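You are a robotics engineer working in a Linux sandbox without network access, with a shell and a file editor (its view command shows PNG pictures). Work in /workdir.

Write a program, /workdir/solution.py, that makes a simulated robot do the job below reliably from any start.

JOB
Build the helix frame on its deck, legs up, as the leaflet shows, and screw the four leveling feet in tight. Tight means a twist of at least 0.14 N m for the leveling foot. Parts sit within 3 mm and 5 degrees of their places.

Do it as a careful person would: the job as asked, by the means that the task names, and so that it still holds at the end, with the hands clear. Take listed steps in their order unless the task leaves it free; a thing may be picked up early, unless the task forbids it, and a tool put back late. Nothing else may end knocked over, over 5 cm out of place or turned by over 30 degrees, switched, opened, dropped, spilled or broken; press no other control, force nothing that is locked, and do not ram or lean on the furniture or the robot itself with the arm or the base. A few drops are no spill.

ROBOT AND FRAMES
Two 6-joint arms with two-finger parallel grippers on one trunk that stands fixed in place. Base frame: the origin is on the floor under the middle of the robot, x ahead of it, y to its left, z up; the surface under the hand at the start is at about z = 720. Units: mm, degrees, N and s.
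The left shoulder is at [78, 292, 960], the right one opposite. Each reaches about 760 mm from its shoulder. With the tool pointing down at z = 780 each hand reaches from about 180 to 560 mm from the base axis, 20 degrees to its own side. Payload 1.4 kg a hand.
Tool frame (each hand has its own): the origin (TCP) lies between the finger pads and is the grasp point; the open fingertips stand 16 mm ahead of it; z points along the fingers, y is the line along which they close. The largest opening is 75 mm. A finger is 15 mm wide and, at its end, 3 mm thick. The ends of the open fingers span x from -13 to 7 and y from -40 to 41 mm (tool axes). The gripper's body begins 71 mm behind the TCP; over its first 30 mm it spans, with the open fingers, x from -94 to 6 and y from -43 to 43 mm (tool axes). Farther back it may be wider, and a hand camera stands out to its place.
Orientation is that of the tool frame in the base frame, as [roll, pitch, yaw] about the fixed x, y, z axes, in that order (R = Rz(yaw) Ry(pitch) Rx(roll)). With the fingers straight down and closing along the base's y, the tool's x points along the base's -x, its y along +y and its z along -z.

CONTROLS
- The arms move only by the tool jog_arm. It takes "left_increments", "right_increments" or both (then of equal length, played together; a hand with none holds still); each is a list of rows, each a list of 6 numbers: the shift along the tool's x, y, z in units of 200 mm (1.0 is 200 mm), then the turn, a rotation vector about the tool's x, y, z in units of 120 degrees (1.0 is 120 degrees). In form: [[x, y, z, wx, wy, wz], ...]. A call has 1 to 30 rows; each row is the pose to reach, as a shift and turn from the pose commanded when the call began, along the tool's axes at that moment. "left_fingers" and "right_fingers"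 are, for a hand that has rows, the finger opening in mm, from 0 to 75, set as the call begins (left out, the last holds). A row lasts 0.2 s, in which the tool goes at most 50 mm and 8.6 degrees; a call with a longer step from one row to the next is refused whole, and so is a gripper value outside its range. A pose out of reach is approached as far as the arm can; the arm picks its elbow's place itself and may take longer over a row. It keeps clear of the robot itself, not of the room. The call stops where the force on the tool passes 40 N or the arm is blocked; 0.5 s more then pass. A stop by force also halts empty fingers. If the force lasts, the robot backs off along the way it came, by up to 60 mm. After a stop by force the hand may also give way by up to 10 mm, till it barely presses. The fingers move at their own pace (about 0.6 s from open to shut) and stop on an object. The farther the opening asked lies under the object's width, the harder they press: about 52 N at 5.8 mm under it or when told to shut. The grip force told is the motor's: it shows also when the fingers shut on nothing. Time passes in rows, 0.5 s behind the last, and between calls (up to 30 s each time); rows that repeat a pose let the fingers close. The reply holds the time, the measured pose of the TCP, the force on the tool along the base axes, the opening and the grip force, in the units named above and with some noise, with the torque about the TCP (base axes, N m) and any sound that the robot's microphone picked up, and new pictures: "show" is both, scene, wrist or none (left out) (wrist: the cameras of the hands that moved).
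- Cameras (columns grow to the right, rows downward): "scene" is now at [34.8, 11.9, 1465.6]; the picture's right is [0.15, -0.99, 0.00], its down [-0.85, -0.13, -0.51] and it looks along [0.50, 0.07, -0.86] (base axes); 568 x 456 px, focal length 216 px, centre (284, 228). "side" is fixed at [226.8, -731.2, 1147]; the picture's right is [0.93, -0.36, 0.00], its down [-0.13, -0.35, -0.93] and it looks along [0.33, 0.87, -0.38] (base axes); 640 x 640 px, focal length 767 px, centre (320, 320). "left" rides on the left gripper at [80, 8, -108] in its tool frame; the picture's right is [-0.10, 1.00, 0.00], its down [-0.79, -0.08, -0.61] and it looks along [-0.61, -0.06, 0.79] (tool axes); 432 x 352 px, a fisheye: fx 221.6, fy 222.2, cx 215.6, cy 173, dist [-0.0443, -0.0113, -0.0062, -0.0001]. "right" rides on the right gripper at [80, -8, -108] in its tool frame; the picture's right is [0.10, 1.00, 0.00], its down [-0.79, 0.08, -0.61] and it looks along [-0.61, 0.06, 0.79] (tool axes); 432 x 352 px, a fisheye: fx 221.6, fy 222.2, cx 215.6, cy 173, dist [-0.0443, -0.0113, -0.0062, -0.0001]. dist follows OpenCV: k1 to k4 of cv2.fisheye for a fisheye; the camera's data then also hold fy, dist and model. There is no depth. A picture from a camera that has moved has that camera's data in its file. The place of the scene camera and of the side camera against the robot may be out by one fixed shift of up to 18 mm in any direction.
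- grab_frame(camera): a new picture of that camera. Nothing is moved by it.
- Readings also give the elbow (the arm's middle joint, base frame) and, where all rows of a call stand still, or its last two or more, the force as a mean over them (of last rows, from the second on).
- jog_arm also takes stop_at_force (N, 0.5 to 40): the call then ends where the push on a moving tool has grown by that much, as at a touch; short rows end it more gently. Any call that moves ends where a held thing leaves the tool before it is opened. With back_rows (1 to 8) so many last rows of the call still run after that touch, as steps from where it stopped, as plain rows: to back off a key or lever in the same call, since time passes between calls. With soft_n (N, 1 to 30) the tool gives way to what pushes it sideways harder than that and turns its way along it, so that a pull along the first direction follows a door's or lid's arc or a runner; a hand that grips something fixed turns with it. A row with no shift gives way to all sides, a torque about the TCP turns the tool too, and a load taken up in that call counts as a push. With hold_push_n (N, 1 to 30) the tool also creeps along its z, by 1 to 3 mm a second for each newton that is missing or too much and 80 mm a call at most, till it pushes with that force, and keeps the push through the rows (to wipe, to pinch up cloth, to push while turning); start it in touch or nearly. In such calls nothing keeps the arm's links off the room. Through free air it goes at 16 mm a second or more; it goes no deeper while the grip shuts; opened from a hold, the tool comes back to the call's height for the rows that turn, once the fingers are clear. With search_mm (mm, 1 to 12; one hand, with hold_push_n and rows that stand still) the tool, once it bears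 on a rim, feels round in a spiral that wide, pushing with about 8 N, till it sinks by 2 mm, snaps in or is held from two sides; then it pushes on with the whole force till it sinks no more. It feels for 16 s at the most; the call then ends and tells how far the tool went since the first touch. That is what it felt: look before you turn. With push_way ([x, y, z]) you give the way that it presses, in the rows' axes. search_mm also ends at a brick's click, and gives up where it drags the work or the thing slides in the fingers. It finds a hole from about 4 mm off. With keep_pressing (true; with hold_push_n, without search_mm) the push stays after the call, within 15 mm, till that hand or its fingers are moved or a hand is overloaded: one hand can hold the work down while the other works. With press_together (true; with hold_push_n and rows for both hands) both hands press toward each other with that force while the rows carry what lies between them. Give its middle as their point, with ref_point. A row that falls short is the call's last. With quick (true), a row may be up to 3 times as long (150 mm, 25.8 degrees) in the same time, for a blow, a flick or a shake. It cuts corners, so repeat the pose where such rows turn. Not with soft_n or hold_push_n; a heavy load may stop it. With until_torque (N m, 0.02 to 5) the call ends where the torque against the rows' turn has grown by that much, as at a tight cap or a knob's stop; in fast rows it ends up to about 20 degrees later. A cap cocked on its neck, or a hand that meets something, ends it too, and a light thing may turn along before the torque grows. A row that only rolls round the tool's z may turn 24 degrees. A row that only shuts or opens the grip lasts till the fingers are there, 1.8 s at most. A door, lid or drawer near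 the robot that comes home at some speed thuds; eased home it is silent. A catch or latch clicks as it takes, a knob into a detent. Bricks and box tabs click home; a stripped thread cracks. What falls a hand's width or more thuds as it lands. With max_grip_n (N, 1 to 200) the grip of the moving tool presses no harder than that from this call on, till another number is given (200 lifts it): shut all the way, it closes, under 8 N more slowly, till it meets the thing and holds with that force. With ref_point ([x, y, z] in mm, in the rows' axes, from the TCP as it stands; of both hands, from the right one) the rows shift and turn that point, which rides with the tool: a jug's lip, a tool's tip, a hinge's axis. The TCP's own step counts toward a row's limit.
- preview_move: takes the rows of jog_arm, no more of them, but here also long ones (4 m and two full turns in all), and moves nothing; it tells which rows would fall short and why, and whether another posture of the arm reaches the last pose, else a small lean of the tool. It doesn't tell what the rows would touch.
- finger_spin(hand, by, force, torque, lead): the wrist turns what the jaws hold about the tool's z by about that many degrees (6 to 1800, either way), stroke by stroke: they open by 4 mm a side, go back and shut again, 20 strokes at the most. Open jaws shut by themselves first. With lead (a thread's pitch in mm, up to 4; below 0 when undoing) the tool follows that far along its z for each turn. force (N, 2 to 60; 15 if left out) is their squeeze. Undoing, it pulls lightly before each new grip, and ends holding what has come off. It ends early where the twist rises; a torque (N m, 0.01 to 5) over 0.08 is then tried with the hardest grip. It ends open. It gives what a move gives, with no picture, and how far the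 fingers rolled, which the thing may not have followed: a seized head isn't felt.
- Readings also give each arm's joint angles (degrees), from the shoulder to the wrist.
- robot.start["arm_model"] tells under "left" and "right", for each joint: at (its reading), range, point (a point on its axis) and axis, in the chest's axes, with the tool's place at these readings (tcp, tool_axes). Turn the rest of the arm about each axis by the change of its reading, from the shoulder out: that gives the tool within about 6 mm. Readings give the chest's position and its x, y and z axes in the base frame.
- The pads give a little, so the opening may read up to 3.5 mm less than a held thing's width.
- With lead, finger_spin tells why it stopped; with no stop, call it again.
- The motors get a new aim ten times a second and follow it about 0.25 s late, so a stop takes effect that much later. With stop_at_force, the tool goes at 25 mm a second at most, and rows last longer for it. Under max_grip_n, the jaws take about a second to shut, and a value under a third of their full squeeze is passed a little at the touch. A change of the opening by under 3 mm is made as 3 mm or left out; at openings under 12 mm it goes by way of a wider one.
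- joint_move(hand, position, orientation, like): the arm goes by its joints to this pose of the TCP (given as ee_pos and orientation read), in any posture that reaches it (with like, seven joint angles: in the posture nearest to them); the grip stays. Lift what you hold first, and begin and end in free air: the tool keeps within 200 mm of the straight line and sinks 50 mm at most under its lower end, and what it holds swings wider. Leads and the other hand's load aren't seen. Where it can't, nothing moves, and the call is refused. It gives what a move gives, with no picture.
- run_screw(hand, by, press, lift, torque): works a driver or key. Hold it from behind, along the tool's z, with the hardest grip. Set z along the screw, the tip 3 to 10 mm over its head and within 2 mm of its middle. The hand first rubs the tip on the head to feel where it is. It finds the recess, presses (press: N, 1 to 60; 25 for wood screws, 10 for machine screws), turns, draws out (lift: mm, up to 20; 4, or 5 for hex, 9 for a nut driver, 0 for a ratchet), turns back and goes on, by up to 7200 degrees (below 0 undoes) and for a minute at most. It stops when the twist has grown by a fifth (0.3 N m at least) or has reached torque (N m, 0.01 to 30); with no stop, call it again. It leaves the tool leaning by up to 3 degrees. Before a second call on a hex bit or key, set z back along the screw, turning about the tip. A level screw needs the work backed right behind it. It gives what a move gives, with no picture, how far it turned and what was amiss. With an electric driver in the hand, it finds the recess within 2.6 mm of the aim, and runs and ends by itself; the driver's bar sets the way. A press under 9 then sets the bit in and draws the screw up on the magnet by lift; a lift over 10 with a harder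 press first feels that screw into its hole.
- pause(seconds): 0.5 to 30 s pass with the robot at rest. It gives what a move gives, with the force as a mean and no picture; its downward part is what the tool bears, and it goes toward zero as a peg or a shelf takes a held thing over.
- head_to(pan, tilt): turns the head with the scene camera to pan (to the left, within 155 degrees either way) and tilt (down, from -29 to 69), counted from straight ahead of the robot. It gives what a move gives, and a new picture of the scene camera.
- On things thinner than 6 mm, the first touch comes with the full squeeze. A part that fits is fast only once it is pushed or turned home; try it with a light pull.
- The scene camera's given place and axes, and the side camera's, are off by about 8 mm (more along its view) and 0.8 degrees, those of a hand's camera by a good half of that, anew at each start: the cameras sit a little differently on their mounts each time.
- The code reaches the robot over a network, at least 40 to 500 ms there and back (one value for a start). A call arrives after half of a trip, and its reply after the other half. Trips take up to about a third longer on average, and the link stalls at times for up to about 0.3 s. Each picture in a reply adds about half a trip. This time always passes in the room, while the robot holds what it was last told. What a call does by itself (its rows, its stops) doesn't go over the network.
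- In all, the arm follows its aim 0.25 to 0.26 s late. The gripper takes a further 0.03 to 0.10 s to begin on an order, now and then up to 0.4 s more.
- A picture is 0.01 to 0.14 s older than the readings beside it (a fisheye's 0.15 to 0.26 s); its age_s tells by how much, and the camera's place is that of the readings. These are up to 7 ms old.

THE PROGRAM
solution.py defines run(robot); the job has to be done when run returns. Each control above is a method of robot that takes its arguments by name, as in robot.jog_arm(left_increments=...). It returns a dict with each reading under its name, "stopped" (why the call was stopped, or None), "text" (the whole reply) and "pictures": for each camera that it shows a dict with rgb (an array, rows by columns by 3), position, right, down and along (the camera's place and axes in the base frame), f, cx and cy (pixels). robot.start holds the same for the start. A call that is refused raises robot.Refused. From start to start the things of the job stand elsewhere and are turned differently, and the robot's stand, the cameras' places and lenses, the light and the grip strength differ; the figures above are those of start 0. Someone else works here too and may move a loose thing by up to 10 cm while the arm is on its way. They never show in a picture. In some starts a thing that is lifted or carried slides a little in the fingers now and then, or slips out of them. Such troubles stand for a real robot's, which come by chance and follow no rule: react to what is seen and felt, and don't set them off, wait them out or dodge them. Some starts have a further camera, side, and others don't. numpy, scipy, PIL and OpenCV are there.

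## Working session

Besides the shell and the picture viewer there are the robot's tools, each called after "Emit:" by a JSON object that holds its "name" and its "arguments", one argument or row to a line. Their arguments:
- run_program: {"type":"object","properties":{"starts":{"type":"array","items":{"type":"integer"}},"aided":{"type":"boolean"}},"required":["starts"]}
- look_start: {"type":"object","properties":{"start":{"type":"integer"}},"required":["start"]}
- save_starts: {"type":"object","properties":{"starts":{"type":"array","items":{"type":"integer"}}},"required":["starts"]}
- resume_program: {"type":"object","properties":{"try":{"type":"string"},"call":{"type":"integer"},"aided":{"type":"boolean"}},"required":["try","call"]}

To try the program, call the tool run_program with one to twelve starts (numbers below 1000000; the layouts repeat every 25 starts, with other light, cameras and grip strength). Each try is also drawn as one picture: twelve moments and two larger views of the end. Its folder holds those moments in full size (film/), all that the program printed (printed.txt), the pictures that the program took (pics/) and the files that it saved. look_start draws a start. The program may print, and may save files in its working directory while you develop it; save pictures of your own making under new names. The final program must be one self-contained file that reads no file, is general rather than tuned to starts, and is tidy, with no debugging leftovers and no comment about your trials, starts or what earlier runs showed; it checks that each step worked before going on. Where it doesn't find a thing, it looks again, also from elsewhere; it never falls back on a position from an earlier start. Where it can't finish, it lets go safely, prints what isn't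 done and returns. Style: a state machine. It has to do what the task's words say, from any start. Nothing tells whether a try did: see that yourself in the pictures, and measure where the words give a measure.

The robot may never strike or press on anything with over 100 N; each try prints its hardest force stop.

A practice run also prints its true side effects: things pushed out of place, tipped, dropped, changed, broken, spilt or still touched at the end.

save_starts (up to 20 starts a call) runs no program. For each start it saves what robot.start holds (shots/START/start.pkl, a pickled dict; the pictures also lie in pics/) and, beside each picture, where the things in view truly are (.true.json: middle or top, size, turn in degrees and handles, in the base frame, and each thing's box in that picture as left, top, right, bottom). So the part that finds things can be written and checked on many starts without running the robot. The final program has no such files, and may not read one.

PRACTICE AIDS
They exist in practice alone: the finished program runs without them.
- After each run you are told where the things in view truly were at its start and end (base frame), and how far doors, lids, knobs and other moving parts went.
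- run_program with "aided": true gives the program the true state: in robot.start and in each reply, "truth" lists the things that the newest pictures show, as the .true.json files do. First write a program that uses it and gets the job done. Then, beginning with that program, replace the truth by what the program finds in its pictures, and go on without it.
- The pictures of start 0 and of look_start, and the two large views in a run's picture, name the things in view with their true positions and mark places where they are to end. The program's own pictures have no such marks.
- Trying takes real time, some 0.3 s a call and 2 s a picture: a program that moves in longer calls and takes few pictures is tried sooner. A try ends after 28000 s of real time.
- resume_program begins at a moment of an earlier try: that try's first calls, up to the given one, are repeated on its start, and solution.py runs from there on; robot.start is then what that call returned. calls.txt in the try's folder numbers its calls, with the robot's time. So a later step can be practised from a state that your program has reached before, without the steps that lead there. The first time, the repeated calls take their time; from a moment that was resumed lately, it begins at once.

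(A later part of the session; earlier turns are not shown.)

```bash
cd /workdir/dev; cat src/25_parts.py; cat spy.py
```

```text
# ---------------------------------------------------------------- the parts of the kit

TABLE = 720.0
DECK_TOP = 9.0
FRAME_TOP = DECK_TOP + 40
LONG_ROWS, CROSS_ROWS = (-105.0, 0.0, 105.0), (-135.0, 0.0, 135.0)
POCKETS = [(x, y) for x in (-118.0, 118.0) for y in (-88.0, 88.0)]
LEG_HEIGHT, LEG_WIDTH = 100.0, 24.0
JOIST_WIDTH = 9.0
RACK_FLOOR = 6.0
HEAD, HEAD_RADIUS, STUD, STUD_RADIUS = 13.5, 15.0, 12.0, 4.0  # a foot's origin is the middle of its head
THREAD = 5.0  # how high a foot stands over its seat before it is turned


def top_edges(points, along, face):
    return face[:, 2] > 0.5


def make_deck():
    boxes = [box(span(0, 330), span(0, 270), (0, DECK_TOP))]
    for i, j in itertools.product((1, -1), repeat=2):
        boxes += [box((i * 96.5, i * 105.5), (j * 66.5, j * 99), (DECK_TOP, 41)),
                  box((i * 105.5, i * 129), (j * 66.5, j * 75.5), (DECK_TOP, 41))]
    slots = [box(span(x, 30.4), span(y, 9.3), (-1, DECK_TOP + 0.01)) for x in (-60, 60) for y in LONG_ROWS]
    return Shape(boxes, slots, 3.0, lambda p: np.where(p[:, 2:] < 20, ORANGE, (0, 0.6, 0.8)), top_edges)


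def make_joist(long):
    """A joist along x, with the origin in the middle of its top. Among other wood only its top shows well."""
    thick = span(0, JOIST_WIDTH)
    if long:
        boxes = [box(span(0, 320), thick, (-40, 0))] + [box(span(x, 30), thick, (-47, -40)) for x in (-60, 60)]
        notches = [box(span(x, 9.6), thick, (-20, 1)) for x in CROSS_ROWS]
    else:
        boxes = [box(span(0, 260), thick, (-40, 0))]
        notches = [box(span(x, 9.6), thick, (-41, -20)) for x in LONG_ROWS]
    joist = Shape(boxes, notches, 3.0, keep=lambda points, along, face: points[:, 2] > -0.1)
    joist.whole, joist.astray = Shape(boxes, notches, 3.0), Shape(boxes, notches, 3.0)
    joist.astray.signed[:] = False
    return joist


def make_leg():
    """A leg with the origin in the middle of its top, where a grey insert with a dark hole sits."""
    leg = Shape([box(span(0, LEG_WIDTH), span(0, LEG_WIDTH), (-LEG_HEIGHT, 0))], step=2.5)
    leg.signed[:] = False
    leg.add_ring(9.2, (-0.6, 0, 0.8))
    leg.add_ring(4.15, np.negative(LIGHT))
    return leg


DECK, LEG = make_deck(), make_leg()
LONG_JOIST, CROSS_JOIST = make_joist(True), make_joist(False)
FOOT = Shape([box(span(0, a), span(0, b), span(0, HEAD)) for a, b in ((30, 12), (23, 23), (12, 30))]
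             + [box(span(0, 2 * STUD_RADIUS), span(0, 2 * STUD_RADIUS), (-HEAD / 2 - STUD, 0))],
             keep=lambda p, along, face: np.zeros(len(p), bool))
JOIST_RACK = Shape([box(span(0, 340), span(0, 250), (0, RACK_FLOOR))], step=5.0, tint=ORANGE, keep=top_edges,
                   extras=[box(span(x, 20), span(0, 250), (0, 28)) for x in (-90, 90)])
LEG_RACK = Shape([box(span(0, 280), span(0, 200), (0, RACK_FLOOR)),
                  box(span(0, 260), span(-50, 50), (RACK_FLOOR, 22)),
                  box(span(0, 260), span(50, 24), (RACK_FLOOR, 22))],
                 step=4.0, tint=lambda p: np.where(p[:, 2:] < 10, ORANGE, LIGHT), keep=top_edges)
JOIST_BERTHS = [("long joist" if i < 3 else "cross joist", shift(0, 42 * i - 105, 55)) for i in range(6)]
LEG_BERTHS = [shift(x, -50, RACK_FLOOR + LEG_HEIGHT) for x in (-105, -35, 35, 105)]

# ---------------------------------------------------------------- the gripper

FINGER_Z = [-52, -45, -30, -15, -10, -5, 5, 14]
FINGER_THICKNESS = [23.85, 21.3, 15.0, 8.65, 7.0, 6.2, 4.4, 2.75]
FINGER_FRONT = 6.5


def make_finger(side):
    """What the hand's camera sees of a finger's outline, with the pad at y = 0."""
    z = np.arange(13.5, -52, -1.5)
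    outer = np.c_[z * 0 + FINGER_FRONT, side * np.interp(z, FINGER_Z, FINGER_THICKNESS), z]
    back = np.linspace((-12.7, 0, 6), (-27.8, 0, -16), 22)
    tip = np.linspace((FINGER_FRONT, side * 0.6, 14.6), (FINGER_FRONT, side * 1.4, 14.6), 3)
    lines = [(outer, EX, side * EY), (back, -side * EY, (-0.82, 0, 0.57)), (tip, EX, EZ)]
    along = np.vstack([np.gradient(line, axis=0) for line, _, _ in lines])
    face, flank = (np.vstack([np.tile(entry[i], (len(entry[0]), 1)) for entry in lines]) for i in (1, 2))
    along /= np.linalg.norm(along, axis=1)[:, None]
    return Outline(np.vstack([outer, back, tip]), along, face, flank, (-0.7, -0.55, -0.4), black=True)


FINGERS = {side: make_finger(side) for side in (1, -1)}


def make_hand_points():
    """Points on the surface of one finger (pad at y = 0, outer side toward +y) and of the body."""
    z = np.array([16, 12, 7, 2, -4, -10, -17, -24, -31, -38, -44, -50, -60, -70])
    back = np.interp(z, [-70, -60, -48, -42, -30, -16, 6, 16], [-55, -102, -102, -80, -55, -33, -15, -8])
    thick = np.interp(z, FINGER_Z, FINGER_THICKNESS)
    finger = [(x, y, h) for h, b, t in zip(z, back, thick)
              for x in np.linspace(7, b, 2 + int((7 - b) / 10)) for y in np.linspace(0, t, 2 + int(t / 10))]
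    body = [(x, y, h) for x in np.linspace(-94, 6, 6) for y in np.linspace(-46, 46, 6) for h in (-71, -100)]
    camera = [(x, y, h) for x in (72, 90, 108) for y in (-24, 0, 24) for h in (-98, -132)]
    stalk = [(x, 0, -116) for x in (10, 30, 50)]
    wrist = [(-44 + 32 * math.cos(a), 32 * math.sin(a), h) for a in np.arange(8) * math.pi / 4
             for h in (-125, -155, -190)]
    return np.array(finger, float), np.array(body + camera + stalk + wrist, float)


FINGER_POINTS, BODY_POINTS = make_hand_points()
FINGER_LAYERS = [FINGER_POINTS[np.isin(FINGER_POINTS[:, 2], levels)] for levels in itertools.pairwise(np.unique(FINGER_POINTS[:, 2]))]
BALL = np.array([unit(np.array(corner)) for corner in itertools.product((-1, 0, 1), repeat=3) if any(corner)]) * 1.05
HAND_CORNERS = np.array([(x, side * y, z) for side in (1, -1) for x, y, z in (
    (7, 28, 16), (-10, 28, 16), (7, 48, -50), (-102, 48, -48), (-94, 46, -100), (108, 24, -98), (108, 24, -132))], float)
CAMERA = np.array([80.0, 0, -108])
HAND_BALLS = np.array([(-44, 0, -190, 38), (-44, 0, -140, 38), (90, 0, -115, 32), (35, 0, -116, 18),  # middle and radius
                       *((x, y, -80, 36) for x in (-68, -18) for y in (-22, 22))], float)
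FINGER_BALLS = np.array([(-5, 2, -2, 20), (-20, 8, -38, 28), (-70, 8, -52, 26)], float)
LIMB_BALLS = np.vstack([np.linspace(*np.eye(5)[:2], 5, False), np.linspace(*np.eye(5)[1:3], 6), np.eye(5)[3:]])  # shares of the bones
LIMB_RADIUS = 45.0


def hand_points(opening):
    finger = FINGER_POINTS + (0, opening / 2, 0)
    return np.vstack([finger, finger * (1, -1, 1), BODY_POINTS])


def mask_hand(view, tool, opening):
    """Takes the hand that carries the camera out of the usable part of its picture."""
    mask = np.zeros(view.usable.shape, np.uint8)
    finger = FINGER_POINTS + (0, opening / 2, 0)
    body = np.array([(x, y, z) for x in (8, -94) for y in np.linspace(-52, 52, 5) for z in (-64, -150)])
    for points in (finger, finger * (1, -1, 1), body):
        pixels = view.pixels(carry(tool, points))
        cv2.fillConvexPoly(mask, cv2.convexHull(np.rint(pixels).astype(np.int32)), 1)
    view.bar(np.where(cv2.dilate(mask, np.ones((5, 5), np.uint8)), 0, np.inf))


def mask_arm(view, joints, tool, opening):
    """Takes an arm that stands between the camera and the table out of the usable part of a picture."""
    eye, nearest, shapes = inv(view.pose), np.full(view.usable.shape, np.inf, np.float32), []
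    limbs = np.vstack([np.linspace(a, b, 12) for a, b in zip(joints[:4], joints[1:5])])
    for middles, radius in ((limbs, 50), (carry(tool, BODY_POINTS), 14)):
        shapes += [middle + radius * BALL for middle in carry(eye, middles)]
    shapes += [carry(eye @ tool, (layer + (0, opening / 2, 0)) * (1, side, 1)) for layer in FINGER_LAYERS for side in (1, -1)]
    for far, shape in sorted(zip([np.linalg.norm(shape, axis=1).min() for shape in shapes], shapes), key=lambda entry: -entry[0]):
        if shape[:, 2].min() > 1:
            cv2.fillConvexPoly(nearest, cv2.convexHull(np.rint(view.project(shape)).astype(np.int32)), far)
    view.usable = view.usable & (ndimage.minimum_filter(nearest, 7) == np.inf)
    view.bar(nearest)
# dev only: logging wrappers
import sys as _sys, traceback as _tb
_J=[None]
def _n(): return getattr(_J[0].robot,'n',0)
def _f(a): return '['+' '.join(f'{v:.1f}' for v in np.ravel(a))+']'
_NAMES={'long joist':'long joist','cross joist':'cross joist','leg':'frame leg','foot':'leveling foot'}
_MID={'long joist':-23.5,'cross joist':-20,'leg':-50,'foot':-6}
_TR={}
def _truth(part):
    """error of the estimate against the truth, relative to the deck"""
    tr=_TR.get('last');dk=_TR.get('deck')
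    if not tr or not dk or part.kind not in _NAMES: return ''
    W=_J[0].world;D=planar(*dk['centre'][:2],720,dk['yaw']);E=W.frame('deck')
    if abs(wrap(yaw_of(D)-yaw_of(E)))>90: D=D@turn(z=180)
    P=D@inv(E)@W.pose(part);c=carry(P,(0,0,_MID[part.kind]))
    ts=[t for t in tr if t['name']==_NAMES[part.kind]]
    if not ts: return 'T none'
    t=min(ts,key=lambda t:norm(c-t['centre']))
    return f"T est-true {_f(c-t['centre'])} z{t['centre'][2]:.0f} tilt {t['tilt']}/{np.degrees(np.arccos(np.clip(P[2,2],-1,1))):.0f}"
class Recorder2(Recorder):
    def __getattr__(self,name):
        c=Recorder.__getattr__(self,name)
        def call(**k):
            r=c(**k)
            if r.get('truth') and r.get('pictures'):
                _TR['last']=r['truth']
                for t in r['truth']:
                    if t['name']=='frame deck': _TR['deck']=t
            for p in (r.get('pictures') or {}).values(): p['call']=self.n
            if 'clock' in r: _TR['clock']=r['clock']
            extra=[l for l in r.get('text','').split('\n') if l and not l.startswith(('left','right','clock','chest','head','stops so far'))]
            if name!='grab_frame' and (extra or r.get('stopped')): log(self.n,'  !',name,r.get('stopped'),str(extra)[:300])
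            return r
        return call
def _wrap_state(name):
    o=getattr(Job,name)
    def f(self):
        r=self.route;x=''
        if name in('take','carry_on') and r: x=f'{r.part.kind} {r.hand} seat {r.seat} stop {r.stop} passed {r.passed} score {r.score:.1f}'+(f' grasp {r.grasp} w{KINDS[r.part.kind].widths[r.grasp]} {_f(KINDS[r.part.kind].grasps[r.grasp][:3,2:].T)} axis {_f(self.world.pose(r.part)[:3,2])}' if name=='take' else '')
        log(_n(),f"== {name} t={_TR.get('clock',0):.0f} cpu={_tm.process_time():.0f} tries={self.tries}",x)
        try: return o(self)
        except Setback: raise
        except Exception as e:
            log(_n(),'EXC',_tb.format_exc());_TR['exc']=_TR.get('exc',0)+1;raise
    f.__name__=name;setattr(Job,name,f)
for _s in 'survey turn_head take_stock search study draw_deck choose take carry_on lay_down hand_over bring seat let_go screw tighten recover give_up finish'.split(): _wrap_state(_s)
_oo=World.measure;_oa=World.accept
_OBS=None if globals().get('OFFLINE') else open('obs.stream','wb')
_ov=World.view
def _view(self,reply,camera):
    v=_ov(self,reply,camera);v.call=reply['pictures'][camera].get('call',0);return v
World.view=_view
def _measure(self,views,free=None,wide=False):
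    if _OBS:
        _pk.dump(dict(n=_n(),mean=self.mean,cov=self.cov.astype(np.float32),angles=self.angles,openings=self.openings,wide=wide,items=[(i.kind,i.parent,i.pose,i.seat,i.lost) for i in self.items],astray=[i.astray for i in self.items],edge=_J[0].planner.edge,
            views=[(v.camera,v.call) for v in views],free={self.items.index(i):s for i,s in (free or {}).items()},scene=self.scene_camera),_OBS);_OBS.flush()
    f=_oo(self,views,free,wide);f.free=free;f.wide=wide;f.prev=_TR.get('prev');_TR['prev']=(_n(),[round(f.amount[i]) for i in free or {}]);return f
def _accept(self,f):
    views,free=f.views,f.free
    h=views[0].camera;b=inv(self.frame('deck'))@self.frame(h+' camera');old={i:i.pose for i in free or {}}
    _oa(self,f)
    log(_n(),'look',h[0],'+'*(len(views)-1),'W'*f.wide,'ok' if f.sound else 'UNSOUND','%.2f/%d'%f.support(view=0),'inn',_f(gap(b,inv(self.frame('deck'))@self.frame(h+' camera'))),
        *[f'| {i.kind} {f.share[i]:.2f}/{f.amount[i]:.0f} d{_f(gap(np.eye(4),inv(old[i])@i.pose))} {_truth(i)}' for i in free or {}],*([f'vs {_TR["prev"][1]}' if not f.wide else f'vs {f.prev[1]}'] if free and _TR['prev'][0]==_n() and (f.prev or [0])[0]==_n() or free and not f.wide and _TR['prev'][1]!=[round(f.amount[i]) for i in free] else []))
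    return f
World.measure=_measure;World.accept=_accept
_om=Job.move
def _move(self,foot,pose):
    b=self.world.pose(foot);_om(self,foot,pose);log(_n(),'  moved',foot.kind,_f(gap(b,self.world.pose(foot))),_truth(foot))
Job.move=_move
_of=fit_known_foot
def fit_known_foot(*a):
    p,s=_of(*a);log('    fit_known',len(a[0]),a[2:],'%.2f'%s,'' if p is None else _f(p[:3,2:].T));return p,s
_off=find_feet
def find_feet(*a):
    r=_off(*a);log('    find_feet',len(a[0]),_f(a[2]),a[3],*['%.2f%s'%(s,_f(p[:3,3])) for p,s in r[:7]]);return r
_ofw=fit_wood
def fit_wood(*a):
    p,s,e=_ofw(*a);log('    fit_wood','%.2f %.0f'%(s,e),_f(gap(a[3],p)),_f(p[:3].T));return p,s,e
_oex=Job.examine
def _examine(self,part,pose,*a):
    r=_oex(self,part,pose,*a);log(_n(),'  examine',part.kind,r,_f(pose[:3,3]));return r
Job.examine=_examine
_omt=Planner.meeting
def _meeting(self,part,stop):
    T,g=_omt(self,part,stop);log(_n(),'  meeting',None if T is None else (_f(T[:3,2:].T),g,KINDS[part.kind].widths[g],_f((T@part.pose@KINDS[part.kind].grasps[g])[:3,2])));return T,g
Planner.meeting=_meeting
_omi=Job.misfit;_LM=[None]
def _misfit(self,part,seat):
    m=_omi(self,part,seat)
    if _LM[0]!=(_n(),_f(m)):
        _LM[0]=(_n(),_f(m));log(_n(),'  misfit',_f(m),'F',_f(self.arms[part.parent].reply[part.parent+'_contact_force']) if part.parent in HANDS else '')
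    return m
Job.misfit=_misfit
_oc=Job.clasp
def _clasp(self,hand,grasp):
    part=self.part;e=gap(self.world.pose(part)@KINDS[part.kind].grasps[grasp],self.arms[hand].tool);ok=_oc(self,hand,grasp);log(_n(),'  clasp',ok,self.arms[hand].opening,'err',_f(e));return ok
Job.clasp=_clasp
_ot=Arm.torque;_LT=[None]
def _torque(self,point):
    t=_ot(self,point)
    if _LT[0]!=_n(): _LT[0]=_n();log(_n(),'  torque %.2f'%t,int(_J[0].part.turned),'lag6 %.1f'%(self.aim-self.angles)[5],'F',_f(self.reply[self.hand+'_contact_force']),self.opening)
    return t
Arm.torque=_torque
_ost=Planner.stroke
def _stroke(self,foot):
    r=_ost(self,foot);log('  stroke',r[0],r[1],r[2][:1],r[2][-1:]);return r
Planner.stroke=_stroke
_op=Planner.pull
def _pull(self):
    r=_op(self);log('  pull',self.edge,_f(self.world.frame('deck')[:2,3]),'%.1f'%yaw_of(self.world.frame('deck')),_f(r));return r
Planner.pull=_pull
_print=print
def print(*a):
    log(_n(),'PRINT',*a);s=' '.join(map(str,a))
    if s.startswith(('not done','the frame')): _print(s[:90],_TR.get('said',0),_TR.get('exc',''))
    elif not s.endswith('in place'): _TR['said']=_TR.get('said',0)+1
_ol=locate
def locate(view,base,items):
    r=_ol(view,base,items);log('  locate',base,'%.2f'%r[1]);return r
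_oi=Job.__init__
def _init(self,robot): _J[0]=self;_oi(self,robot)
Job.__init__=_init
def run(robot):
    try: Job(Recorder2(robot) if not globals().get('OFFLINE') else robot).run()
    except Exception as e:
        if globals().get('OFFLINE'): raise
        log(_tb.format_exc());_print('CRASH',repr(e)[:150])
```

```bash
cd /workdir/dev; sed -n 345,425p src/90_job.py; sed -n 130,254p src/30_view.py; cat mock.py | head -120
```

```text
        self.world.read(self.robot.head_to(pan=pan + 12 * side, tilt=min(tilt + 5 * side, 68)))
        return self.survey

    def take_stock(self):
        if any(foot.lost for foot in self.world.parts("foot")):
            self.find("foot")
        return self.draw_deck

    def search(self):
        self.find(self.part.kind)
        return self.choose

    def study(self):
        """Makes sure of a part whose pose is in doubt."""
        part = self.part
        part.sure = self.examine(part, self.world.pose(part))
        if not part.sure:
            self.lose(part)
            raise Setback(f"the {part.kind} is not where it was", self.choose)
        return self.choose

    # ------------------------------------------------------------ building

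    def draw_deck(self):
        """Pulls the deck by one of its brackets to where the arms reach all of it."""
        world, planner = self.world, self.planner
        way, relief = planner.pull(), planner.relief()
        if norm(way) < 25 + 10 * self.pulls or self.pulls > 2:
            return self.choose
        grasps = np.array([down((i * x, j * y, 38), yaw + flip, tilt) for i in (1, -1) for j in (1, -1)
                           for x, y, yaw in ((101, 89, 90), (119, 71, 0)) for flip in (0, 180) for tilt in range(-20, 41, 10)])
        tools, beyond = world.frame("deck") @ grasps, way + np.clip(way / 2, -5, 5)
        scores = {hand: np.minimum(planner.ease(hand, tools, 28, relief, 50), world.room(hand, shift(*beyond) @ tools))
                  - 0.02 * tools[:, 0, 3] + 8 * -tools[:, 2, 2] for hand in HANDS}
        hand = max(HANDS, key=lambda side: scores[side].max())
        arm, grasp = self.arms[hand], grasps[scores[hand].argmax()]
        self.approach(hand, shift(z=50) @ world.frame("deck") @ grasp, 28)
        if not self.look([hand], wide=True).sound:
            raise Setback("the deck is not where it was", self.survey)
        self.pulls += 1
        arm.settle(world.frame("deck") @ grasp)
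        arm.grip(0, max_grip_n=200)
        if abs(arm.opening - JOIST_WIDTH) < 3:
            start, hold = arm.tool, inv(arm.tool) @ world.frame("deck")
            lever = (start[:3, 3] - world.frame("deck")[:3, 3])[1]
            aside = shift(y=beyond[1]) @ start
            line = arm.line(aside, 4) + arm.line(nudge(start, np.r_[beyond, 0, 0, -0.022 * lever]), 5, aside)
            arm.play(arm.shaken(line, 1.0))
            arm.relax()
            world.place("deck", arm.tool @ hold, (5, 5, 1.5))
        arm.grip(28)
        arm.slide(shift(z=70) @ arm.tool, show=True)
        if not self.look([hand], wide=True).sound:
            raise Setback("the deck is not where it was pulled to", self.survey)
        return self.draw_deck

    def choose(self):
        """Decides what comes next, in the leaflet's order."""
        world = self.world
        self.tries += 0.25
        name = next((name for name in KINDS if world.free_seats(name)), None)
        if name is None or self.tries > PATIENCE:
            return self.give_up if name else self.finish
        parts, seats = [part for part in world.parts(name) if not part.done], world.free_seats(name)
        missing, known = [part for part in parts if part.lost], [part for part in parts if not part.lost]
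        for self.part in known:
            if not self.part.sure:
                return self.study
            if self.is_seated(self.part) and self.part.seat == self.part.target:
                return self.screw if name == "foot" else self.tick
        begun = [part for part in known if part.target in seats
                 and (name != "foot" or part.parent in HANDS or part.seat is not None)]
        route = None
        if begun:
            route = self.planner.next_route(begun[:1], [begun[0].target])
        elif known and all(part.searches > (1 if name == "foot" else 3) for part in missing):
            route = self.planner.next_route(known, seats)
        if route:
            self.route, self.part, route.part.target = route, route.part, route.seat
            return self.carry_on if route.part.parent in HANDS else self.take
        if any(part.searches < 5 for part in missing):
        raw = profile[:, :-2] - profile[:, 2:]
        signed = self.signed[:, None]
        self.sharp = np.where(signed, (raw * self.tint[:, None]).sum(2), np.linalg.norm(raw, axis=2))
        self.strength = np.where(signed, (drop * self.tint[:, None]).sum(2), np.linalg.norm(drop, axis=2))
        self.strength = np.maximum(self.strength, 0) * self.view.clear(line[:, 1:-1], self.mask)
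        self.steps = steps[1:-1]

    def match(self, reach):
        """Picks the likeliest edge within reach pixels of each point."""
        self.scan(reach)
        s = self.sharp
        peak = (s[:, 1:-1] >= s[:, :-2]) & (s[:, 1:-1] > s[:, 2:])
        strength = np.minimum(self.strength[:, 1:-1], 0.25) * peak
        best = (strength * np.exp(-0.5 * (self.steps[1:-1] / (0.7 * reach)) ** 2)).argmax(1)
        rows = np.arange(len(s))
        a, b, c = (s[rows, best + i] for i in range(3))
        self.offset = self.steps[best + 1] + 0.25 * (a - c) / np.minimum(a - 2 * b + c, -1e-6)
        self.quality = np.clip((strength[rows, best] - 0.025) / 0.1, 0, 1)
        self.offset[self.quality == 0] = 0

    def sensitivity(self):
        """Pixels that each point moves along its normal as the shape shifts and turns (mm, degrees)."""
        seen = carry(self.pose, self.points)
        slope = np.array([((self.view.project(seen + 0.01 * axis) - self.start) * self.normal).sum(1) / 0.01
                          for axis in np.eye(3)]).T
        return np.hstack([slope, np.radians(np.cross(seen - self.pose[:3, 3], slope))])


class Fit:
    """Fits parameters so that shapes lie on the edges that one or more views show.

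    layout(x) gives, for each view, a list of (shape, pose in the camera's frame, weight); a
    shape of weight 0 only hides others. sigma is how far each parameter is likely to be from 0.
    """

    def __init__(self, views, layout, sigma, start=None):
        self.views, self.layout = views, layout
        self.sigma = np.array(sigma, float)
        self.x = np.zeros(len(sigma)) if start is None else np.array(start, float)
        self.motions = None

    def _trace(self):
        self.traces = [(v, Trace(view, bodies, i))
                       for v, (view, bodies) in enumerate(zip(self.views, self.layout(self.x)))
                       for i, body in enumerate(bodies) if body[2] > 0]

    def _jacobian(self):
        if self.motions is None:
            scenes = [self.layout(self.x + step) for step in np.eye(len(self.x)) * 0.01]
            self.motions = [np.array([gap(t.pose, scene[v][t.index][1]) for scene in scenes]).T / 0.01
                            for v, t in self.traces]
        return np.vstack([t.sensitivity() @ motion for (_, t), motion in zip(self.traces, self.motions)])

    def _joined(self, name):
        return np.concatenate([getattr(t, name) for _, t in self.traces])

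    def refine(self, reaches=(6, 4, 3, 2, 2)):
        self.motions = None
        for reach in reaches:
            self._trace()
            for _, trace in self.traces:
                trace.match(reach)
            jacobian, offset = self._jacobian(), self._joined("offset")
            base = np.concatenate([t.quality * t.trust * t.weight for _, t in self.traces])
            step = np.zeros(len(self.x))
            for width in np.geomspace(0.6 * reach, 0.22 * reach, 5):
                weight = base / (1 + ((offset - jacobian @ step) / width) ** 2) ** 2
                self.normal = jacobian.T @ (jacobian * weight[:, None]) + np.diag(self.sigma ** -2)
                step = np.linalg.solve(self.normal, jacobian.T @ (weight * offset) - self.x / self.sigma ** 2)
            self.x = self.x + step
            rest = np.split(offset - jacobian @ step, np.cumsum([len(t.points) for _, t in self.traces])[:-1])
            for (_, trace), residual in zip(self.traces, rest):
                trace.residual = residual
                trace.good = (abs(residual) < 0.8) & (trace.quality > 0.15)
        self.spread = np.sqrt(np.diag(np.linalg.inv(self.normal)))
        return self

    def support(self, index=None, view=None):
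        """The share of the visible edge that was found where it should be, and its amount."""
        chosen = [t for v, t in self.traces if index in (None, t.index) and view in (None, v)]
        found = sum((t.trust * t.good).sum() for t in chosen)
        return found / (sum(t.trust.sum() for t in chosen) + 1e-6), found

    def search(self, scale=1.0, reach=24, seeds=3, draws=1500):
        """Looks for the best fit within about scale times sigma of the present parameters."""
        self._trace()
        for _, trace in self.traces:
            trace.scan(reach)
        trust = np.concatenate([t.trust * t.weight for _, t in self.traces]).astype(np.float32)
        if len(trust) < 10:
            return self.refine((2,))
        strength = np.minimum(self._joined("strength"), 0.15)
        jacobian = (2 * self._jacobian()).astype(np.float32)
        rng = np.random.default_rng(0)
        few = rng.permutation(len(trust))[:400]
        strength, jacobian, trust = strength[few], jacobian[few], trust[few]
        rows, middle = np.arange(len(few))[:, None], strength.shape[1] // 2
        sigma = self.sigma * scale

        def scores(steps, blur):
            table = ndimage.gaussian_filter1d(ndimage.maximum_filter1d(strength, int(blur) + 1), blur, mode="constant")
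            table[:, [0, -1]] = 0
            at = np.rint(jacobian @ steps.T.astype(np.float32) + middle).astype(int).clip(0, 2 * middle)
            return trust @ table[rows, at] / trust.sum() - 0.0005 * ((steps / sigma) ** 2).sum(1)

        steps = rng.normal(size=(draws, len(sigma))) * sigma
        steps[0] = 0
        for blur in (6.0, 4.0, 3.0, 2.0):
            steps = steps[np.argsort(-scores(steps, blur))[:draws // 25]]
            shape = np.linalg.inv(jacobian.T @ jacobian / (len(few) * blur ** 2) + np.diag(sigma ** -2.0))
            jitter = rng.normal(size=(len(steps) * 24, len(sigma))) @ np.linalg.cholesky(shape).T * 0.6
            steps = np.vstack([steps, np.repeat(steps, 24, axis=0) + jitter])
        starts = []
        for step in steps[np.argsort(-scores(steps, 2.0))]:
            if all(np.std(jacobian @ (step - other)) > 5 for other in starts):
                starts.append(step)
            if len(starts) == seeds:
                break
        origin, results = self.x, []
        for step in starts:
            self.x = origin + step
            share, amount = self.refine((5, 3, 2)).support()
            results.append((share * amount ** 0.5, self.x))
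        self.x = max(results, key=lambda result: result[0])[1]
        return self.refine((3, 2, 2))
"""kinematic mock: perfect arms and perfect sight; checks row limits and collisions.  python3 mock.py LAYOUTS"""
from devlib import *
import devlib,time,types,traceback,t15
G=devlib.__dict__
class Mock:
    class Refused(Exception): pass
    def __init__(s,n):
        s.start=pickle.load(open(f'/workdir/shots/{n}/start.pkl','rb'));s.layout=n
        s.ch={h:Chain(s.start['arm_model'][h],np.array(s.start['chest position'])) for h in HANDS}
        s.q={h:np.array(s.start[h+'_joint angles'])[JOINTS] for h in HANDS};s.op={h:75. for h in HANDS}
        s.P={h:s.ch[h].pose(s.q[h]) for h in HANDS};s.t=0;s.n=0;s.turned=0;s.tq=0;s.state='';s.hits={};s.pics=0;s.cpu=collections.Counter()
    def reply(s,show=None):
        r={'stopped':None,'text':'','clock':s.t,'pictures':{}};s.n+=1;s.t+=.8
        for h in HANDS:
            P=s.P[h];r.update({h+'_ee_pos':P[:3,3],h+'_orientation':to_euler(P[:3,:3]),h+'_joint angles':np.insert(s.q[h],2,0),h+'_opening':s.op[h],h+'_torque':[0,0,s.tq],h+'_contact_force':np.zeros(3),h+'_grasp_force':0})
        return r
    def check(s,h,qs):
        W=s.job.world
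        if not s.job.planner.fences: return
        part=s.job.part
        R=s.job.planner.relief([part])
        for q in qs:
            T=W.tool(h,q);pts=carry(T,hand_points(s.op[h]));a=R.above(pts,-2).min()
            if a<-1 and s.state!='draw_deck' and (s.caller=='travel' or s.state not in('seat','let_go') and a<-12): s.hits[s.state+' hand']=min(s.hits.get(s.state+' hand',0),round(a))
            held=W.held(h)
            if held and s.caller=='travel':
                a=R.above(carry(T@held.pose,held.shape.skin),-2).min()
                if a<3: s.hits[s.state+' part']=min(s.hits.get(s.state+' part',9),round(a))
            o=other(h);d=cKDTree(carry(W.tool(o,s.q[o]),hand_points(s.op[o]))).query(pts)[0].min()
            if d<15 and s.caller=='travel': s.hits[s.state+' arms']=min(s.hits.get(s.state+' arms',99),round(d))
    def joint_move(s,hand,position,orientation,like):
        s.q[hand]=np.array(like)[JOINTS];s.P[hand]=s.ch[hand].pose(s.q[hand]);s.t+=1;return s.reply()
    def grab_frame(s,camera): s.pics+=1;return s.reply()
    def head_to(s,**k): return s.reply()
    def pause(s,seconds): s.t+=seconds;return s.reply()
    def jog_arm(s,quick=False,show=None,**k):
        f=sys._getframe(2);s.caller=f.f_code.co_name;s.pics+=bool(show)
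        for h in HANDS:
            rows=k.get(h+'_increments')
            if rows is None: continue
            assert 1<=len(rows)<=30
            P0=s.P[h];last=P0;qs=[]
            if h+'_fingers' in k:
                o=k[h+'_fingers'];assert 0<=o<=75,o
                if o==0:
                    part=s.job.part
                    if s.state=='draw_deck': o=9
                    else:
                        kind=KINDS[part.kind];T=inv(s.job.world.pose(part))@s.job.world.tool(h)
                        o=(kind.widths[np.linalg.norm(kind.grasps-T,axis=(1,2)).argmin()] or 28)-1
                s.op[h]=o
            for r in rows:
                P=P0@rigid(rot(np.array(r[3:])*120),np.array(r[:3])*200);g=gap(last,P);m=3 if quick else 1
                assert norm(g[:3])<=50*m and norm(g[3:])<=8.6*m,g
                if s.state in('screw','spin','tighten') and s.op[h]<35: s.turned-=g[5]
                last=P;q,sp=s.ch[h].solve(P);qs.append(q);s.t+=.2
                if sp<0 or (q<s.ch[h].limits[:,0]).any() or (q>s.ch[h].limits[:,1]).any(): s.hits[s.state+' limit']=s.hits.get(s.state+' limit',0)+1;os.environ.get('V') and sys.stdout.write(f'{s.n} lim {h} {q} {sp:.0f} {P[:3,3]}\n')
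            before=dict(s.hits);s.hits={};s.check(h,qs[::2])
            if s.hits and os.environ.get('V') and 'spin hand' not in s.hits: sys.stdout.write(f"{s.n} {h} {s.hits} {[sys._getframe(k).f_code.co_name for k in (2,3,4,5)]} from {P0[:3,3]} z{P0[:3,2]} to {last[:3,3]} z{last[:3,2]} other {s.P[other(h)][:3,3]} z{s.P[other(h)][:3,2]}\n")
            s.hits={**before,**s.hits};s.q[h]=qs[-1];s.P[h]=last
            s.tq=.6 if s.state in('screw','spin','tighten') and s.turned>1440 and s.op[h]<35 else 0
        return s.reply()
class FakeView:
    def __init__(s,camera,pose): s.camera,s.pose,s.open=camera,pose,None
    def pixels(s,p):
        q=carry(inv(s.pose),p);return q[...,:2]/np.maximum(q[...,2:],1)
    def clear(s,px,m=None): return (abs(px[...,0])<1.1)&(px[...,1]>-.9)&(px[...,1]<.1)
def patch():
    def view(self,reply,camera): return FakeView(camera,self.frame(camera+' camera'))
    def measure(self,views,free=None,wide=False):
        return types.SimpleNamespace(sound=True,views=views,share=collections.defaultdict(lambda:1.),amount=collections.defaultdict(lambda:300.))
    World.view=view;World.measure=measure;World.accept=lambda s,f:f
    def locate(view,base,items,*a):
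        W=M[0].job.world
        if M[0].n>20: return W.frame(base),1.
        return dict(zip(BASES,t15.truth_frames(M[0].layout)))[base],1.
    G['locate']=locate;G['table_edge']=lambda v,d:t15.EDGE[M[0].layout]
    G['find_feet']=lambda *a:[(p,1.) for p in t15.true_feet(M[0].layout)]
    def lying(v,r,c,sp):
        P=M[0].job.world.pose(M[0].job.part);t=np.degrees(np.arccos(P[2,2].clip(-1,1)))
        t=STABLE_TILTS[abs(STABLE_TILTS-t).argmin()];P=aligned(P,unit(P[:3,2]*(1,1,0)+1e-6*EX)*np.sin(np.radians(t))+EZ*np.cos(np.radians(t)))
        P[:3,3]=resting(r)(P[None,:3,3],P[None,:3,2])[0][0]
        return P,1.
    G['fit_lying_foot']=lying
    G['fit_known_foot']=lambda v,p,*r:(p,1.)
    G['find_wood']=lambda w,part,*a:[(w.pose(part),1.)]
    G['fit_wood']=lambda w,part,v,p,s:(p,1.,1.)
    for name in 'survey take_stock draw_deck choose take hand_over bring seat let_go screw spin tighten finish lay_down study search recover'.split():
        def wrapit(o,name):
            def f(self):
                M[0].state=name
                if name=='screw': M[0].turned=0
                r=self.route
                if name=='take': M[0].txt+=f" {r.part.kind[0] if r.part.kind!='leg' else 'g'}{r.hand[0].upper()}{'d' if r.stop is None else 'p' if r.passed else 'r' if r.stop!=r.seat else ''}{r.score:.0f}"
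                if name in('hand_over','lay_down'): M[0].txt+=name[0].upper()
                if name=='seat' and len(self.eyes)<2: M[0].txt+='!'
                t=time.process_time()
                try: return o(self)
                except Setback: raise
                except Exception: M[0].txt+=traceback.format_exc()[-700:];raise KeyboardInterrupt
                finally: M[0].cpu[name]+=time.process_time()-t
            return f
        setattr(Job,name,wrapit(getattr(Job,name),name))
M=[None]
if __name__=='__main__':
    patch()
    for n in map(int,sys.argv[1:]):
        m=M[0]=Mock(n);m.txt='';said=[];G['print']=lambda *a:said.append(' '.join(map(str,a)))
        t=time.process_time();m.job=Job(m)
        try: m.job.run()
        except KeyboardInterrupt: pass
        sys.stdout.write(f"{n} t={m.t:.0f} calls={m.n} pics={m.pics} cpu={time.process_time()-t:.0f}{m.txt} {m.hits} {[(k,round(v)) for k,v in m.cpu.most_common(3)]} {[x for x in said if not x.endswith(('in place','anew')) and not x.startswith(BASES) and 'is built' not in x][:4]}\n");sys.stdout.flush()
```

```bash
cd /workdir/dev; cat lg.sh; ls ../runs | tail -14; grep -E "PRINT" ../runs/019_start101/log.txt | grep -v "in place" | head; grep -n "== take" ../runs/019_start104/log.txt ../runs/019_start110/log.txt ../runs/019_start122/log.txt ../runs/019_start117/log.txt | grep foot | cut -c1-230; grep -n "def down" -A8 src/10_geom.py
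```

```text
# lg.sh RUN a b [width]
awk -v a=$2 -v b=$3 '/^[0-9]/{n=$1} n>=a && n<=b' /workdir/runs/$1/log.txt | grep -v "None \[.stops so far" | cut -c1-${4:-200}
018_start6
018_start8
019_start101
019_start104
019_start105
019_start108
019_start109
019_start110
019_start113
019_start115
019_start117
019_start120
019_start122
019_start124
275 PRINT the deck is not where it was
338 PRINT the fingers are off the foot
341 PRINT the foot is not where it was
358 PRINT _examine() takes 3 positional arguments but 4 were given
485 PRINT the foot didn't go home
517 PRINT the foot didn't go home
549 PRINT the foot didn't go home
733 PRINT _examine() takes 3 positional arguments but 4 were given
763 PRINT the fingers missed the foot
767 PRINT the foot is not where it was
../runs/019_start104/log.txt:264:230 == take t=599 cpu=51 tries=0.25 foot right seat 2 stop 2 passed True score 4.3 grasp 1198 w8.0 [0.0 0.0 1.0 -0.0 -1.0 -26.2] axis [-0.0 0.0 -1.0]
../runs/019_start104/log.txt:413:322 == take t=898 cpu=101 tries=8.5 foot right seat 1 stop 1 passed True score 4.3 grasp 938 w8.0 [0.0 0.0 1.0 -0.9 -0.5 -26.2] axis [0.0 0.0 -1.0]
../runs/019_start104/log.txt:506:407 == take t=1106 cpu=109 tries=0.25 foot right seat 2 stop 2 passed False score 11.0 grasp 1192 w30.0 [-0.0 -1.0 -0.3 0.0 11.0 1.4] axis [-0.1 -1.0 -0.1]
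../runs/019_start104/log.txt:618:501 == take t=1349 cpu=132 tries=0.25 foot right seat 3 stop 3 passed False score 16.3 grasp 12 w30.0 [0.0 0.0 -1.0 -1.5 0.0 11.0] axis [0.0 -0.0 1.0]
../runs/019_start110/log.txt:257:221 == take t=642 cpu=53 tries=0.25 foot right seat 1 stop 1 passed True score 4.3 grasp 613 w8.0 [0.0 0.0 1.0 -0.7 0.7 -26.2] axis [-0.0 -0.0 -1.0]
../runs/019_start110/log.txt:399:346 == take t=1001 cpu=66 tries=0.25 foot right seat 3 stop 3 passed False score 8.4 grasp 136 w30.0 [-0.6 -0.4 -0.7 5.8 3.4 8.8] axis [-0.5 -0.6 0.7]
../runs/019_start110/log.txt:485:442 == take t=1262 cpu=71 tries=0.25 foot right seat 2 stop 2 passed False score 14.3 grasp 1182 w30.0 [-0.0 -0.0 -1.0 0.0 1.5 11.0] axis [0.0 -0.0 1.0]
../runs/019_start110/log.txt:563:516 == take t=1462 cpu=77 tries=0.25 foot right seat 0 stop 0 passed False score 15.2 grasp 404 w30.0 [0.0 0.3 -1.0 -0.0 -4.3 10.2] axis [0.0 0.0 1.0]
../runs/019_start122/log.txt:282:246 == take t=694 cpu=54 tries=0.25 foot right seat 1 stop 1 passed True score 2.2 grasp 1523 w8.0 [0.0 0.0 1.0 1.0 -0.3 -26.2] axis [-0.0 0.0 -1.0]
../runs/019_start122/log.txt:428:368 == take t=1052 cpu=65 tries=0.25 foot right seat 0 stop 0 passed True score 4.3 grasp 613 w8.0 [0.0 0.0 1.0 -0.7 0.7 -26.2] axis [-0.0 -0.0 -1.0]
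../runs/019_start122/log.txt:519:455 == take t=1287 cpu=74 tries=0.25 foot right seat 3 stop 3 passed False score 12.2 grasp 1251 w30.0 [0.1 -0.5 -0.9 -1.8 6.6 8.8] axis [0.0 0.0 1.0]
../runs/019_start122/log.txt:596:528 == take t=1474 cpu=79 tries=0.25 foot right seat 2 stop 2 passed False score 16.3 grasp 1117 w30.0 [-0.0 -0.0 -1.0 0.4 1.4 11.0] axis [0.0 0.0 1.0]
../runs/019_start117/log.txt:269:234 == take t=689 cpu=66 tries=0.25 foot right seat 2 stop 2 passed True score 4.3 grasp 93 w8.0 [0.0 0.0 1.0 1.0 0.3 -26.2] axis [-0.0 -0.0 -1.0]
../runs/019_start117/log.txt:361:323 == take t=938 cpu=75 tries=0.25 foot right seat 3 stop 3 passed True score 4.3 grasp 1133 w8.0 [0.0 0.0 1.0 -0.3 -1.0 -26.2] axis [0.0 0.0 -1.0]
../runs/019_start117/log.txt:472:419 == take t=1201 cpu=85 tries=0.25 foot right seat 0 stop 0 passed False score 14.3 grasp 402 w30.0 [0.0 0.0 -1.0 -0.0 -1.5 11.0] axis [-0.0 -0.0 1.0]
../runs/019_start117/log.txt:551:498 == take t=1415 cpu=91 tries=0.25 foot right seat 1 stop 1 passed False score 14.3 grasp 402 w30.0 [0.0 0.0 -1.0 -0.0 -1.5 11.0] axis [0.0 0.0 1.0]
115:def down(place, yaw=0.0, tilt=0.0):
116-    """A tool pose with the fingers pointing down, tilted about their closing line."""
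117-    return rigid(rot((0, 0, yaw)) @ rot((0, 180 - tilt, 0)), place)
118-
119-
120-def square_up(matrix):
121-    u, _, vt = np.linalg.svd(np.asarray(matrix, float))
122-    return u @ vt
```

```bash
cd /workdir/dev; sh lg.sh 019_start104 230 262 190; echo ------; sh lg.sh 019_start101 326 341 190;  echo -----; grep -n "meeting" ../runs/019_start1*/log.txt | cut -c1-200
```

```text
230 look r +  ok 0.84/1205 inn [-0.0 0.4 -1.9 -0.3 0.1 -0.1] | leg 0.79/136 d[-0.8 0.7 0.1 -0.1 -0.0 0.2] T est-true [0.9 0.2 0.1] z779 tilt 0/0 vs [143]
230   misfit [0.7 -0.5 0.1] F 
230 == choose t=599 cpu=47 tries=0.5 
230 PRINT leg 4 is in place
230 == choose t=599 cpu=47 tries=0 
230 == take t=599 cpu=51 tries=0.25 foot right seat 2 stop 2 passed True score 4.3 grasp 1198 w8.0 [0.0 0.0 1.0 -0.0 -1.0 -26.2] axis [-0.0 0.0 -1.0]
232 look r   ok 0.95/526 inn [0.2 0.4 1.0 -0.2 0.1 -0.2]
    fit_known 1 (1.0, 1.0, array([0., 0., 0.])) 1.33 [-0.0 0.0 -1.0 467.6 -273.0 726.9]
    fit_known 1 (2.5, 3.0, array([0., 0., 0.])) 1.33 [-0.0 0.0 -1.0 467.6 -273.1 726.7]
232   moved foot [-0.6 -0.2 0.0 -0.0 0.1 0.0] T est-true [-1.7 -1.8 -0.1] z733 tilt 180/179
233 look r   ok 0.81/337 inn [-0.7 -0.2 0.8 -0.1 -0.2 -0.1]
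234   clasp True 6.2 err [0.4 0.6 0.4 0.1 -0.1 0.0]
235 == choose t=623 cpu=51 tries=0.25 
235 == carry_on t=623 cpu=52 tries=0.5 foot right seat 2 stop 2 passed True score 4.3
235 == hand_over t=623 cpu=52 tries=0.5 
235   meeting ('[0.4 0.8 -0.5 454.1 -2.6 934.7]', np.int64(737), np.float64(30.0), '[-0.1 -0.7 -0.7]')
238 look l   ok 0.86/932 inn [1.8 1.6 1.1 -0.2 0.2 0.1] | leg 0.84/52 d[-0.0 -0.3 0.0 -0.0 -0.0 -0.0] T est-true [0.7 -0.9 0.1] z779 tilt 0/0
    fit_known 1 (1.0, 2.5, array([0., 0., 0.])) 1.04 [0.4 0.8 -0.5 464.3 16.4 921.5]
    fit_known 1 (4.0, 3.0, array([0., 0., 0.])) 1.05 [0.4 0.8 -0.5 464.3 16.1 921.2]
238   moved foot [-1.0 -0.7 0.4 0.6 -0.6 -0.5] T est-true [1.3 -0.2 -0.7] z925 tilt 119/118
239 look l   ok 0.86/980 inn [-0.4 0.6 -0.5 0.0 0.1 -0.1] | leg 0.84/36 d[0.1 -0.2 0.0 -0.0 -0.0 0.0] T est-true [0.9 -0.9 0.1] z779 tilt 0/0
    fit_known 1 (1.0, 2.5, array([0., 0., 0.])) 1.02 [0.4 0.8 -0.5 464.4 16.5 921.5]
    fit_known 1 (4.0, 3.0, array([0., 0., 0.])) 1.03 [0.4 0.8 -0.4 464.9 16.8 921.5]
239   moved foot [-0.1 -0.0 -0.0 -0.2 0.8 1.2] T est-true [0.3 -1.2 -0.6] z925 tilt 119/118
241   clasp True 28.3 err [0.1 0.5 1.9 0.1 -0.1 -0.1]
244 == choose t=653 cpu=54 tries=0.5 
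244 == carry_on t=653 cpu=54 tries=0.75 foot left seat 2 stop 2 passed False score 19.0
244 == bring t=653 cpu=54 tries=0.75 
246 look r  W ok 0.82/372 inn [-0.2 -0.6 0.2 -0.1 -0.0 -0.0]
247 look l + W UNSOUND 0.55/60 inn [0.0 0.0 0.0 0.0 0.0 0.0] | leg 0.52/84 d[0.0 0.0 0.0 0.0 0.0 0.0] T est-true [0.9 -0.9 0.1] z779 tilt 0/0 vs [84]
    fit_known 2 (1.0, 2.5, array([-0.08,  1.  , -0.02])) 1.06 [0.0 0.0 1.0 462.9 43.9 887.6]
    fit_known 2 (4.0, 12.0, array([-0.08,  1.  , -0.02])) 1.14 [0.0 0.0 1.0 462.8 43.1 886.9]
247   moved foot [0.7 0.0 -0.7 0.1 0.3 -0.0] T est-true [0.8 0.7 -1.4] z883 tilt 1/1
247 PRINT the deck is not where it was
247 == survey t=663 cpu=55 tries=1.75 
  locate deck 0.89
  locate joist rack 0.97
  locate leg rack 0.98
250 look s   ok 0.92/980 inn [0.9 -0.7 0.5 0.1 0.1 -0.0]
251 look l  W ok 0.89/985 inn [-2.3 1.2 -0.5 -0.2 -0.4 0.3]
252 look l  W ok 0.90/1012 inn [-0.2 -0.8 0.6 -0.1 0.1 -0.1]
254 look r  W ok 0.91/1180 inn [1.6 0.3 0.5 -0.0 0.3 -0.1]
254 == choose t=686 cpu=61 tries=1.75 
254 == carry_on t=686 cpu=61 tries=2.0 foot left seat 2 stop 2 passed False score 19.0
254 == bring t=686 cpu=61 tries=2.0 
257 look r  W ok 0.81/361 inn [0.1 -0.3 0.2 -0.1 -0.1 -0.1]
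258 look l + W UNSOUND 0.69/51 inn [0.0 0.0 0.0 0.0 0.0 0.0] | leg 0.55/67 d[0.0 0.0 0.0 0.0 0.0 0.0] T est-true [0.9 -0.9 0.1] z779 tilt 0/0 vs [67]
    fit_known 2 (1.0, 2.5, array([-0.08,  1.  , -0.01])) 1.01 [0.0 0.0 1.0 461.6 45.2 886.8]
    fit_known 2 (4.0, 12.0, array([-0.08,  1.  , -0.01])) 1.07 [0.1 -0.0 1.0 461.4 45.9 886.9]
258   moved foot [0.3 0.0 -0.4 -0.1 2.4 -0.0] T est-true [0.1 0.2 -2.2] z883 tilt 1/2
258 PRINT the deck is not where it was
258 == survey t=696 cpu=62 tries=3.0 
  locate deck 0.89
  locate joist rack 0.97
  locate leg rack 0.98
261 look s   ok 0.92/980 inn [0.5 -0.1 0.3 0.1 0.0 -0.0]
262 look l  W ok 0.89/986 inn [-1.9 1.1 -0.4 -0.2 -0.4 0.3]
------
326   torque 0.15 880 lag6 0.7 F [-5.9 -5.1 -0.1] 28.1
328 look r   ok 0.89/714 inn [0.3 -0.3 -0.3 -0.1 -0.2 -0.0] | leg 0.53/34 d[0.1 -0.0 -0.0 -0.0 0.0 0.0] T est-true [-0.6 -1.7 0.2] z779 tilt 0/0
331   torque 0.13 990 lag6 0.5 F [-4.2 -3.7 0.1] 28.1
333 look r   ok 0.87/702 inn [-1.6 0.1 -3.1 -0.2 0.0 0.2] | leg 0.53/35 d[-0.0 0.0 0.0 -0.0 0.0 -0.0] T est-true [-0.6 -1.7 0.2] z779 tilt 0/0
338 PRINT the fingers are off the foot
338 == choose t=972 cpu=66 tries=3.25 
338 == study t=972 cpu=66 tries=3.5 
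339 look r  W UNSOUND 0.37/157 inn [0.0 0.0 0.0 0.0 0.0 0.0]
340 look r  W ok 0.90/324 inn [2.2 2.0 -0.1 -0.0 -0.1 0.4]
341 look r  W ok 0.90/557 inn [0.0 -2.7 -0.9 -0.1 -0.2 -0.0]
    fit_known 3 (3.0, 8.0) 0.75 [-0.0 -0.0 1.0 535.7 -17.6 836.3]
341   examine foot False [536.4 -17.6 840.8]
341 PRINT the foot is not where it was
341 == choose t=982 cpu=68 tries=4.5 
341 == search t=982 cpu=68 tries=4.75 
-----
../runs/019_start101/log.txt:283:249   meeting ('[0.6 0.7 -0.3 455.7 25.6 879.3]', np.int64(18), np.float64(30.0), '[-0.2 -0.8 -0.6]')
../runs/019_start101/log.txt:414:369   meeting ('[0.2 1.0 -0.2 334.9 46.4 911.3]', np.int64(6), np.float64(30.0), '[0.2 -0.8 -0.5]')
../runs/019_start104/log.txt:274:235   meeting ('[0.4 0.8 -0.5 454.1 -2.6 934.7]', np.int64(737), np.float64(30.0), '[-0.1 -0.7 -0.7]')
../runs/019_start104/log.txt:423:326   meeting ('[0.1 0.8 -0.6 485.8 -43.2 932.0]', np.int64(1176), np.float64(30.0), '[0.3 -0.9 -0.1]')
../runs/019_start105/log.txt:274:234   meeting ('[0.2 0.9 -0.3 437.4 45.0 919.9]', np.int64(1306), np.float64(30.0), '[0.2 -0.9 -0.5]')
../runs/019_start105/log.txt:475:416   meeting ('[-0.1 0.8 -0.6 304.1 -8.4 922.0]', np.int64(136), np.float64(30.0), '[0.6 -0.6 -0.5]')
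../runs/019_start108/log.txt:273:232   meeting ('[0.2 0.9 -0.3 503.4 40.9 912.3]', np.int64(1241), np.float64(30.0), '[0.1 -0.9 -0.5]')
../runs/019_start108/log.txt:366:319   meeting ('[0.2 1.0 -0.1 464.0 148.1 922.8]', np.int64(603), np.float64(30.0), '[0.1 -0.8 -0.6]')
../runs/019_start110/log.txt:267:226   meeting ('[0.3 1.0 0.0 411.8 56.2 961.0]', np.int64(278), np.float64(30.0), '[0.1 -0.8 -0.6]')
../runs/019_start113/log.txt:271:232   meeting ('[-0.2 0.8 -0.5 402.2 -18.5 900.9]', np.int64(721), np.float64(30.0), '[0.5 -0.8 -0.3]')
../runs/019_start113/log.txt:494:461   meeting ('[0.2 1.0 -0.1 468.4 56.9 872.6]', np.int64(1188), np.float64(30.0), '[-0.2 -0.8 -0.6]')
../runs/019_start117/log.txt:279:239   meeting ('[0.6 0.6 -0.6 350.2 -84.6 871.7]', np.int64(1517), np.float64(30.0), '[-0.4 -0.6 -0.6]')
../runs/019_start117/log.txt:371:328   meeting ('[0.0 0.9 -0.5 289.8 12.8 878.6]', np.int64(1369), np.float64(30.0), '[0.1 -0.9 -0.5]')
../runs/019_start122/log.txt:292:251   meeting ('[-0.1 0.8 -0.6 402.3 -43.0 938.2]', np.int64(1436), np.float64(30.0), '[0.4 -0.9 -0.1]')
../runs/019_start122/log.txt:438:372   meeting ('[0.5 0.9 -0.1 418.7 -21.5 951.1]', np.int64(83), np.float64(30.0), '[-0.2 -0.8 -0.6]')
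```

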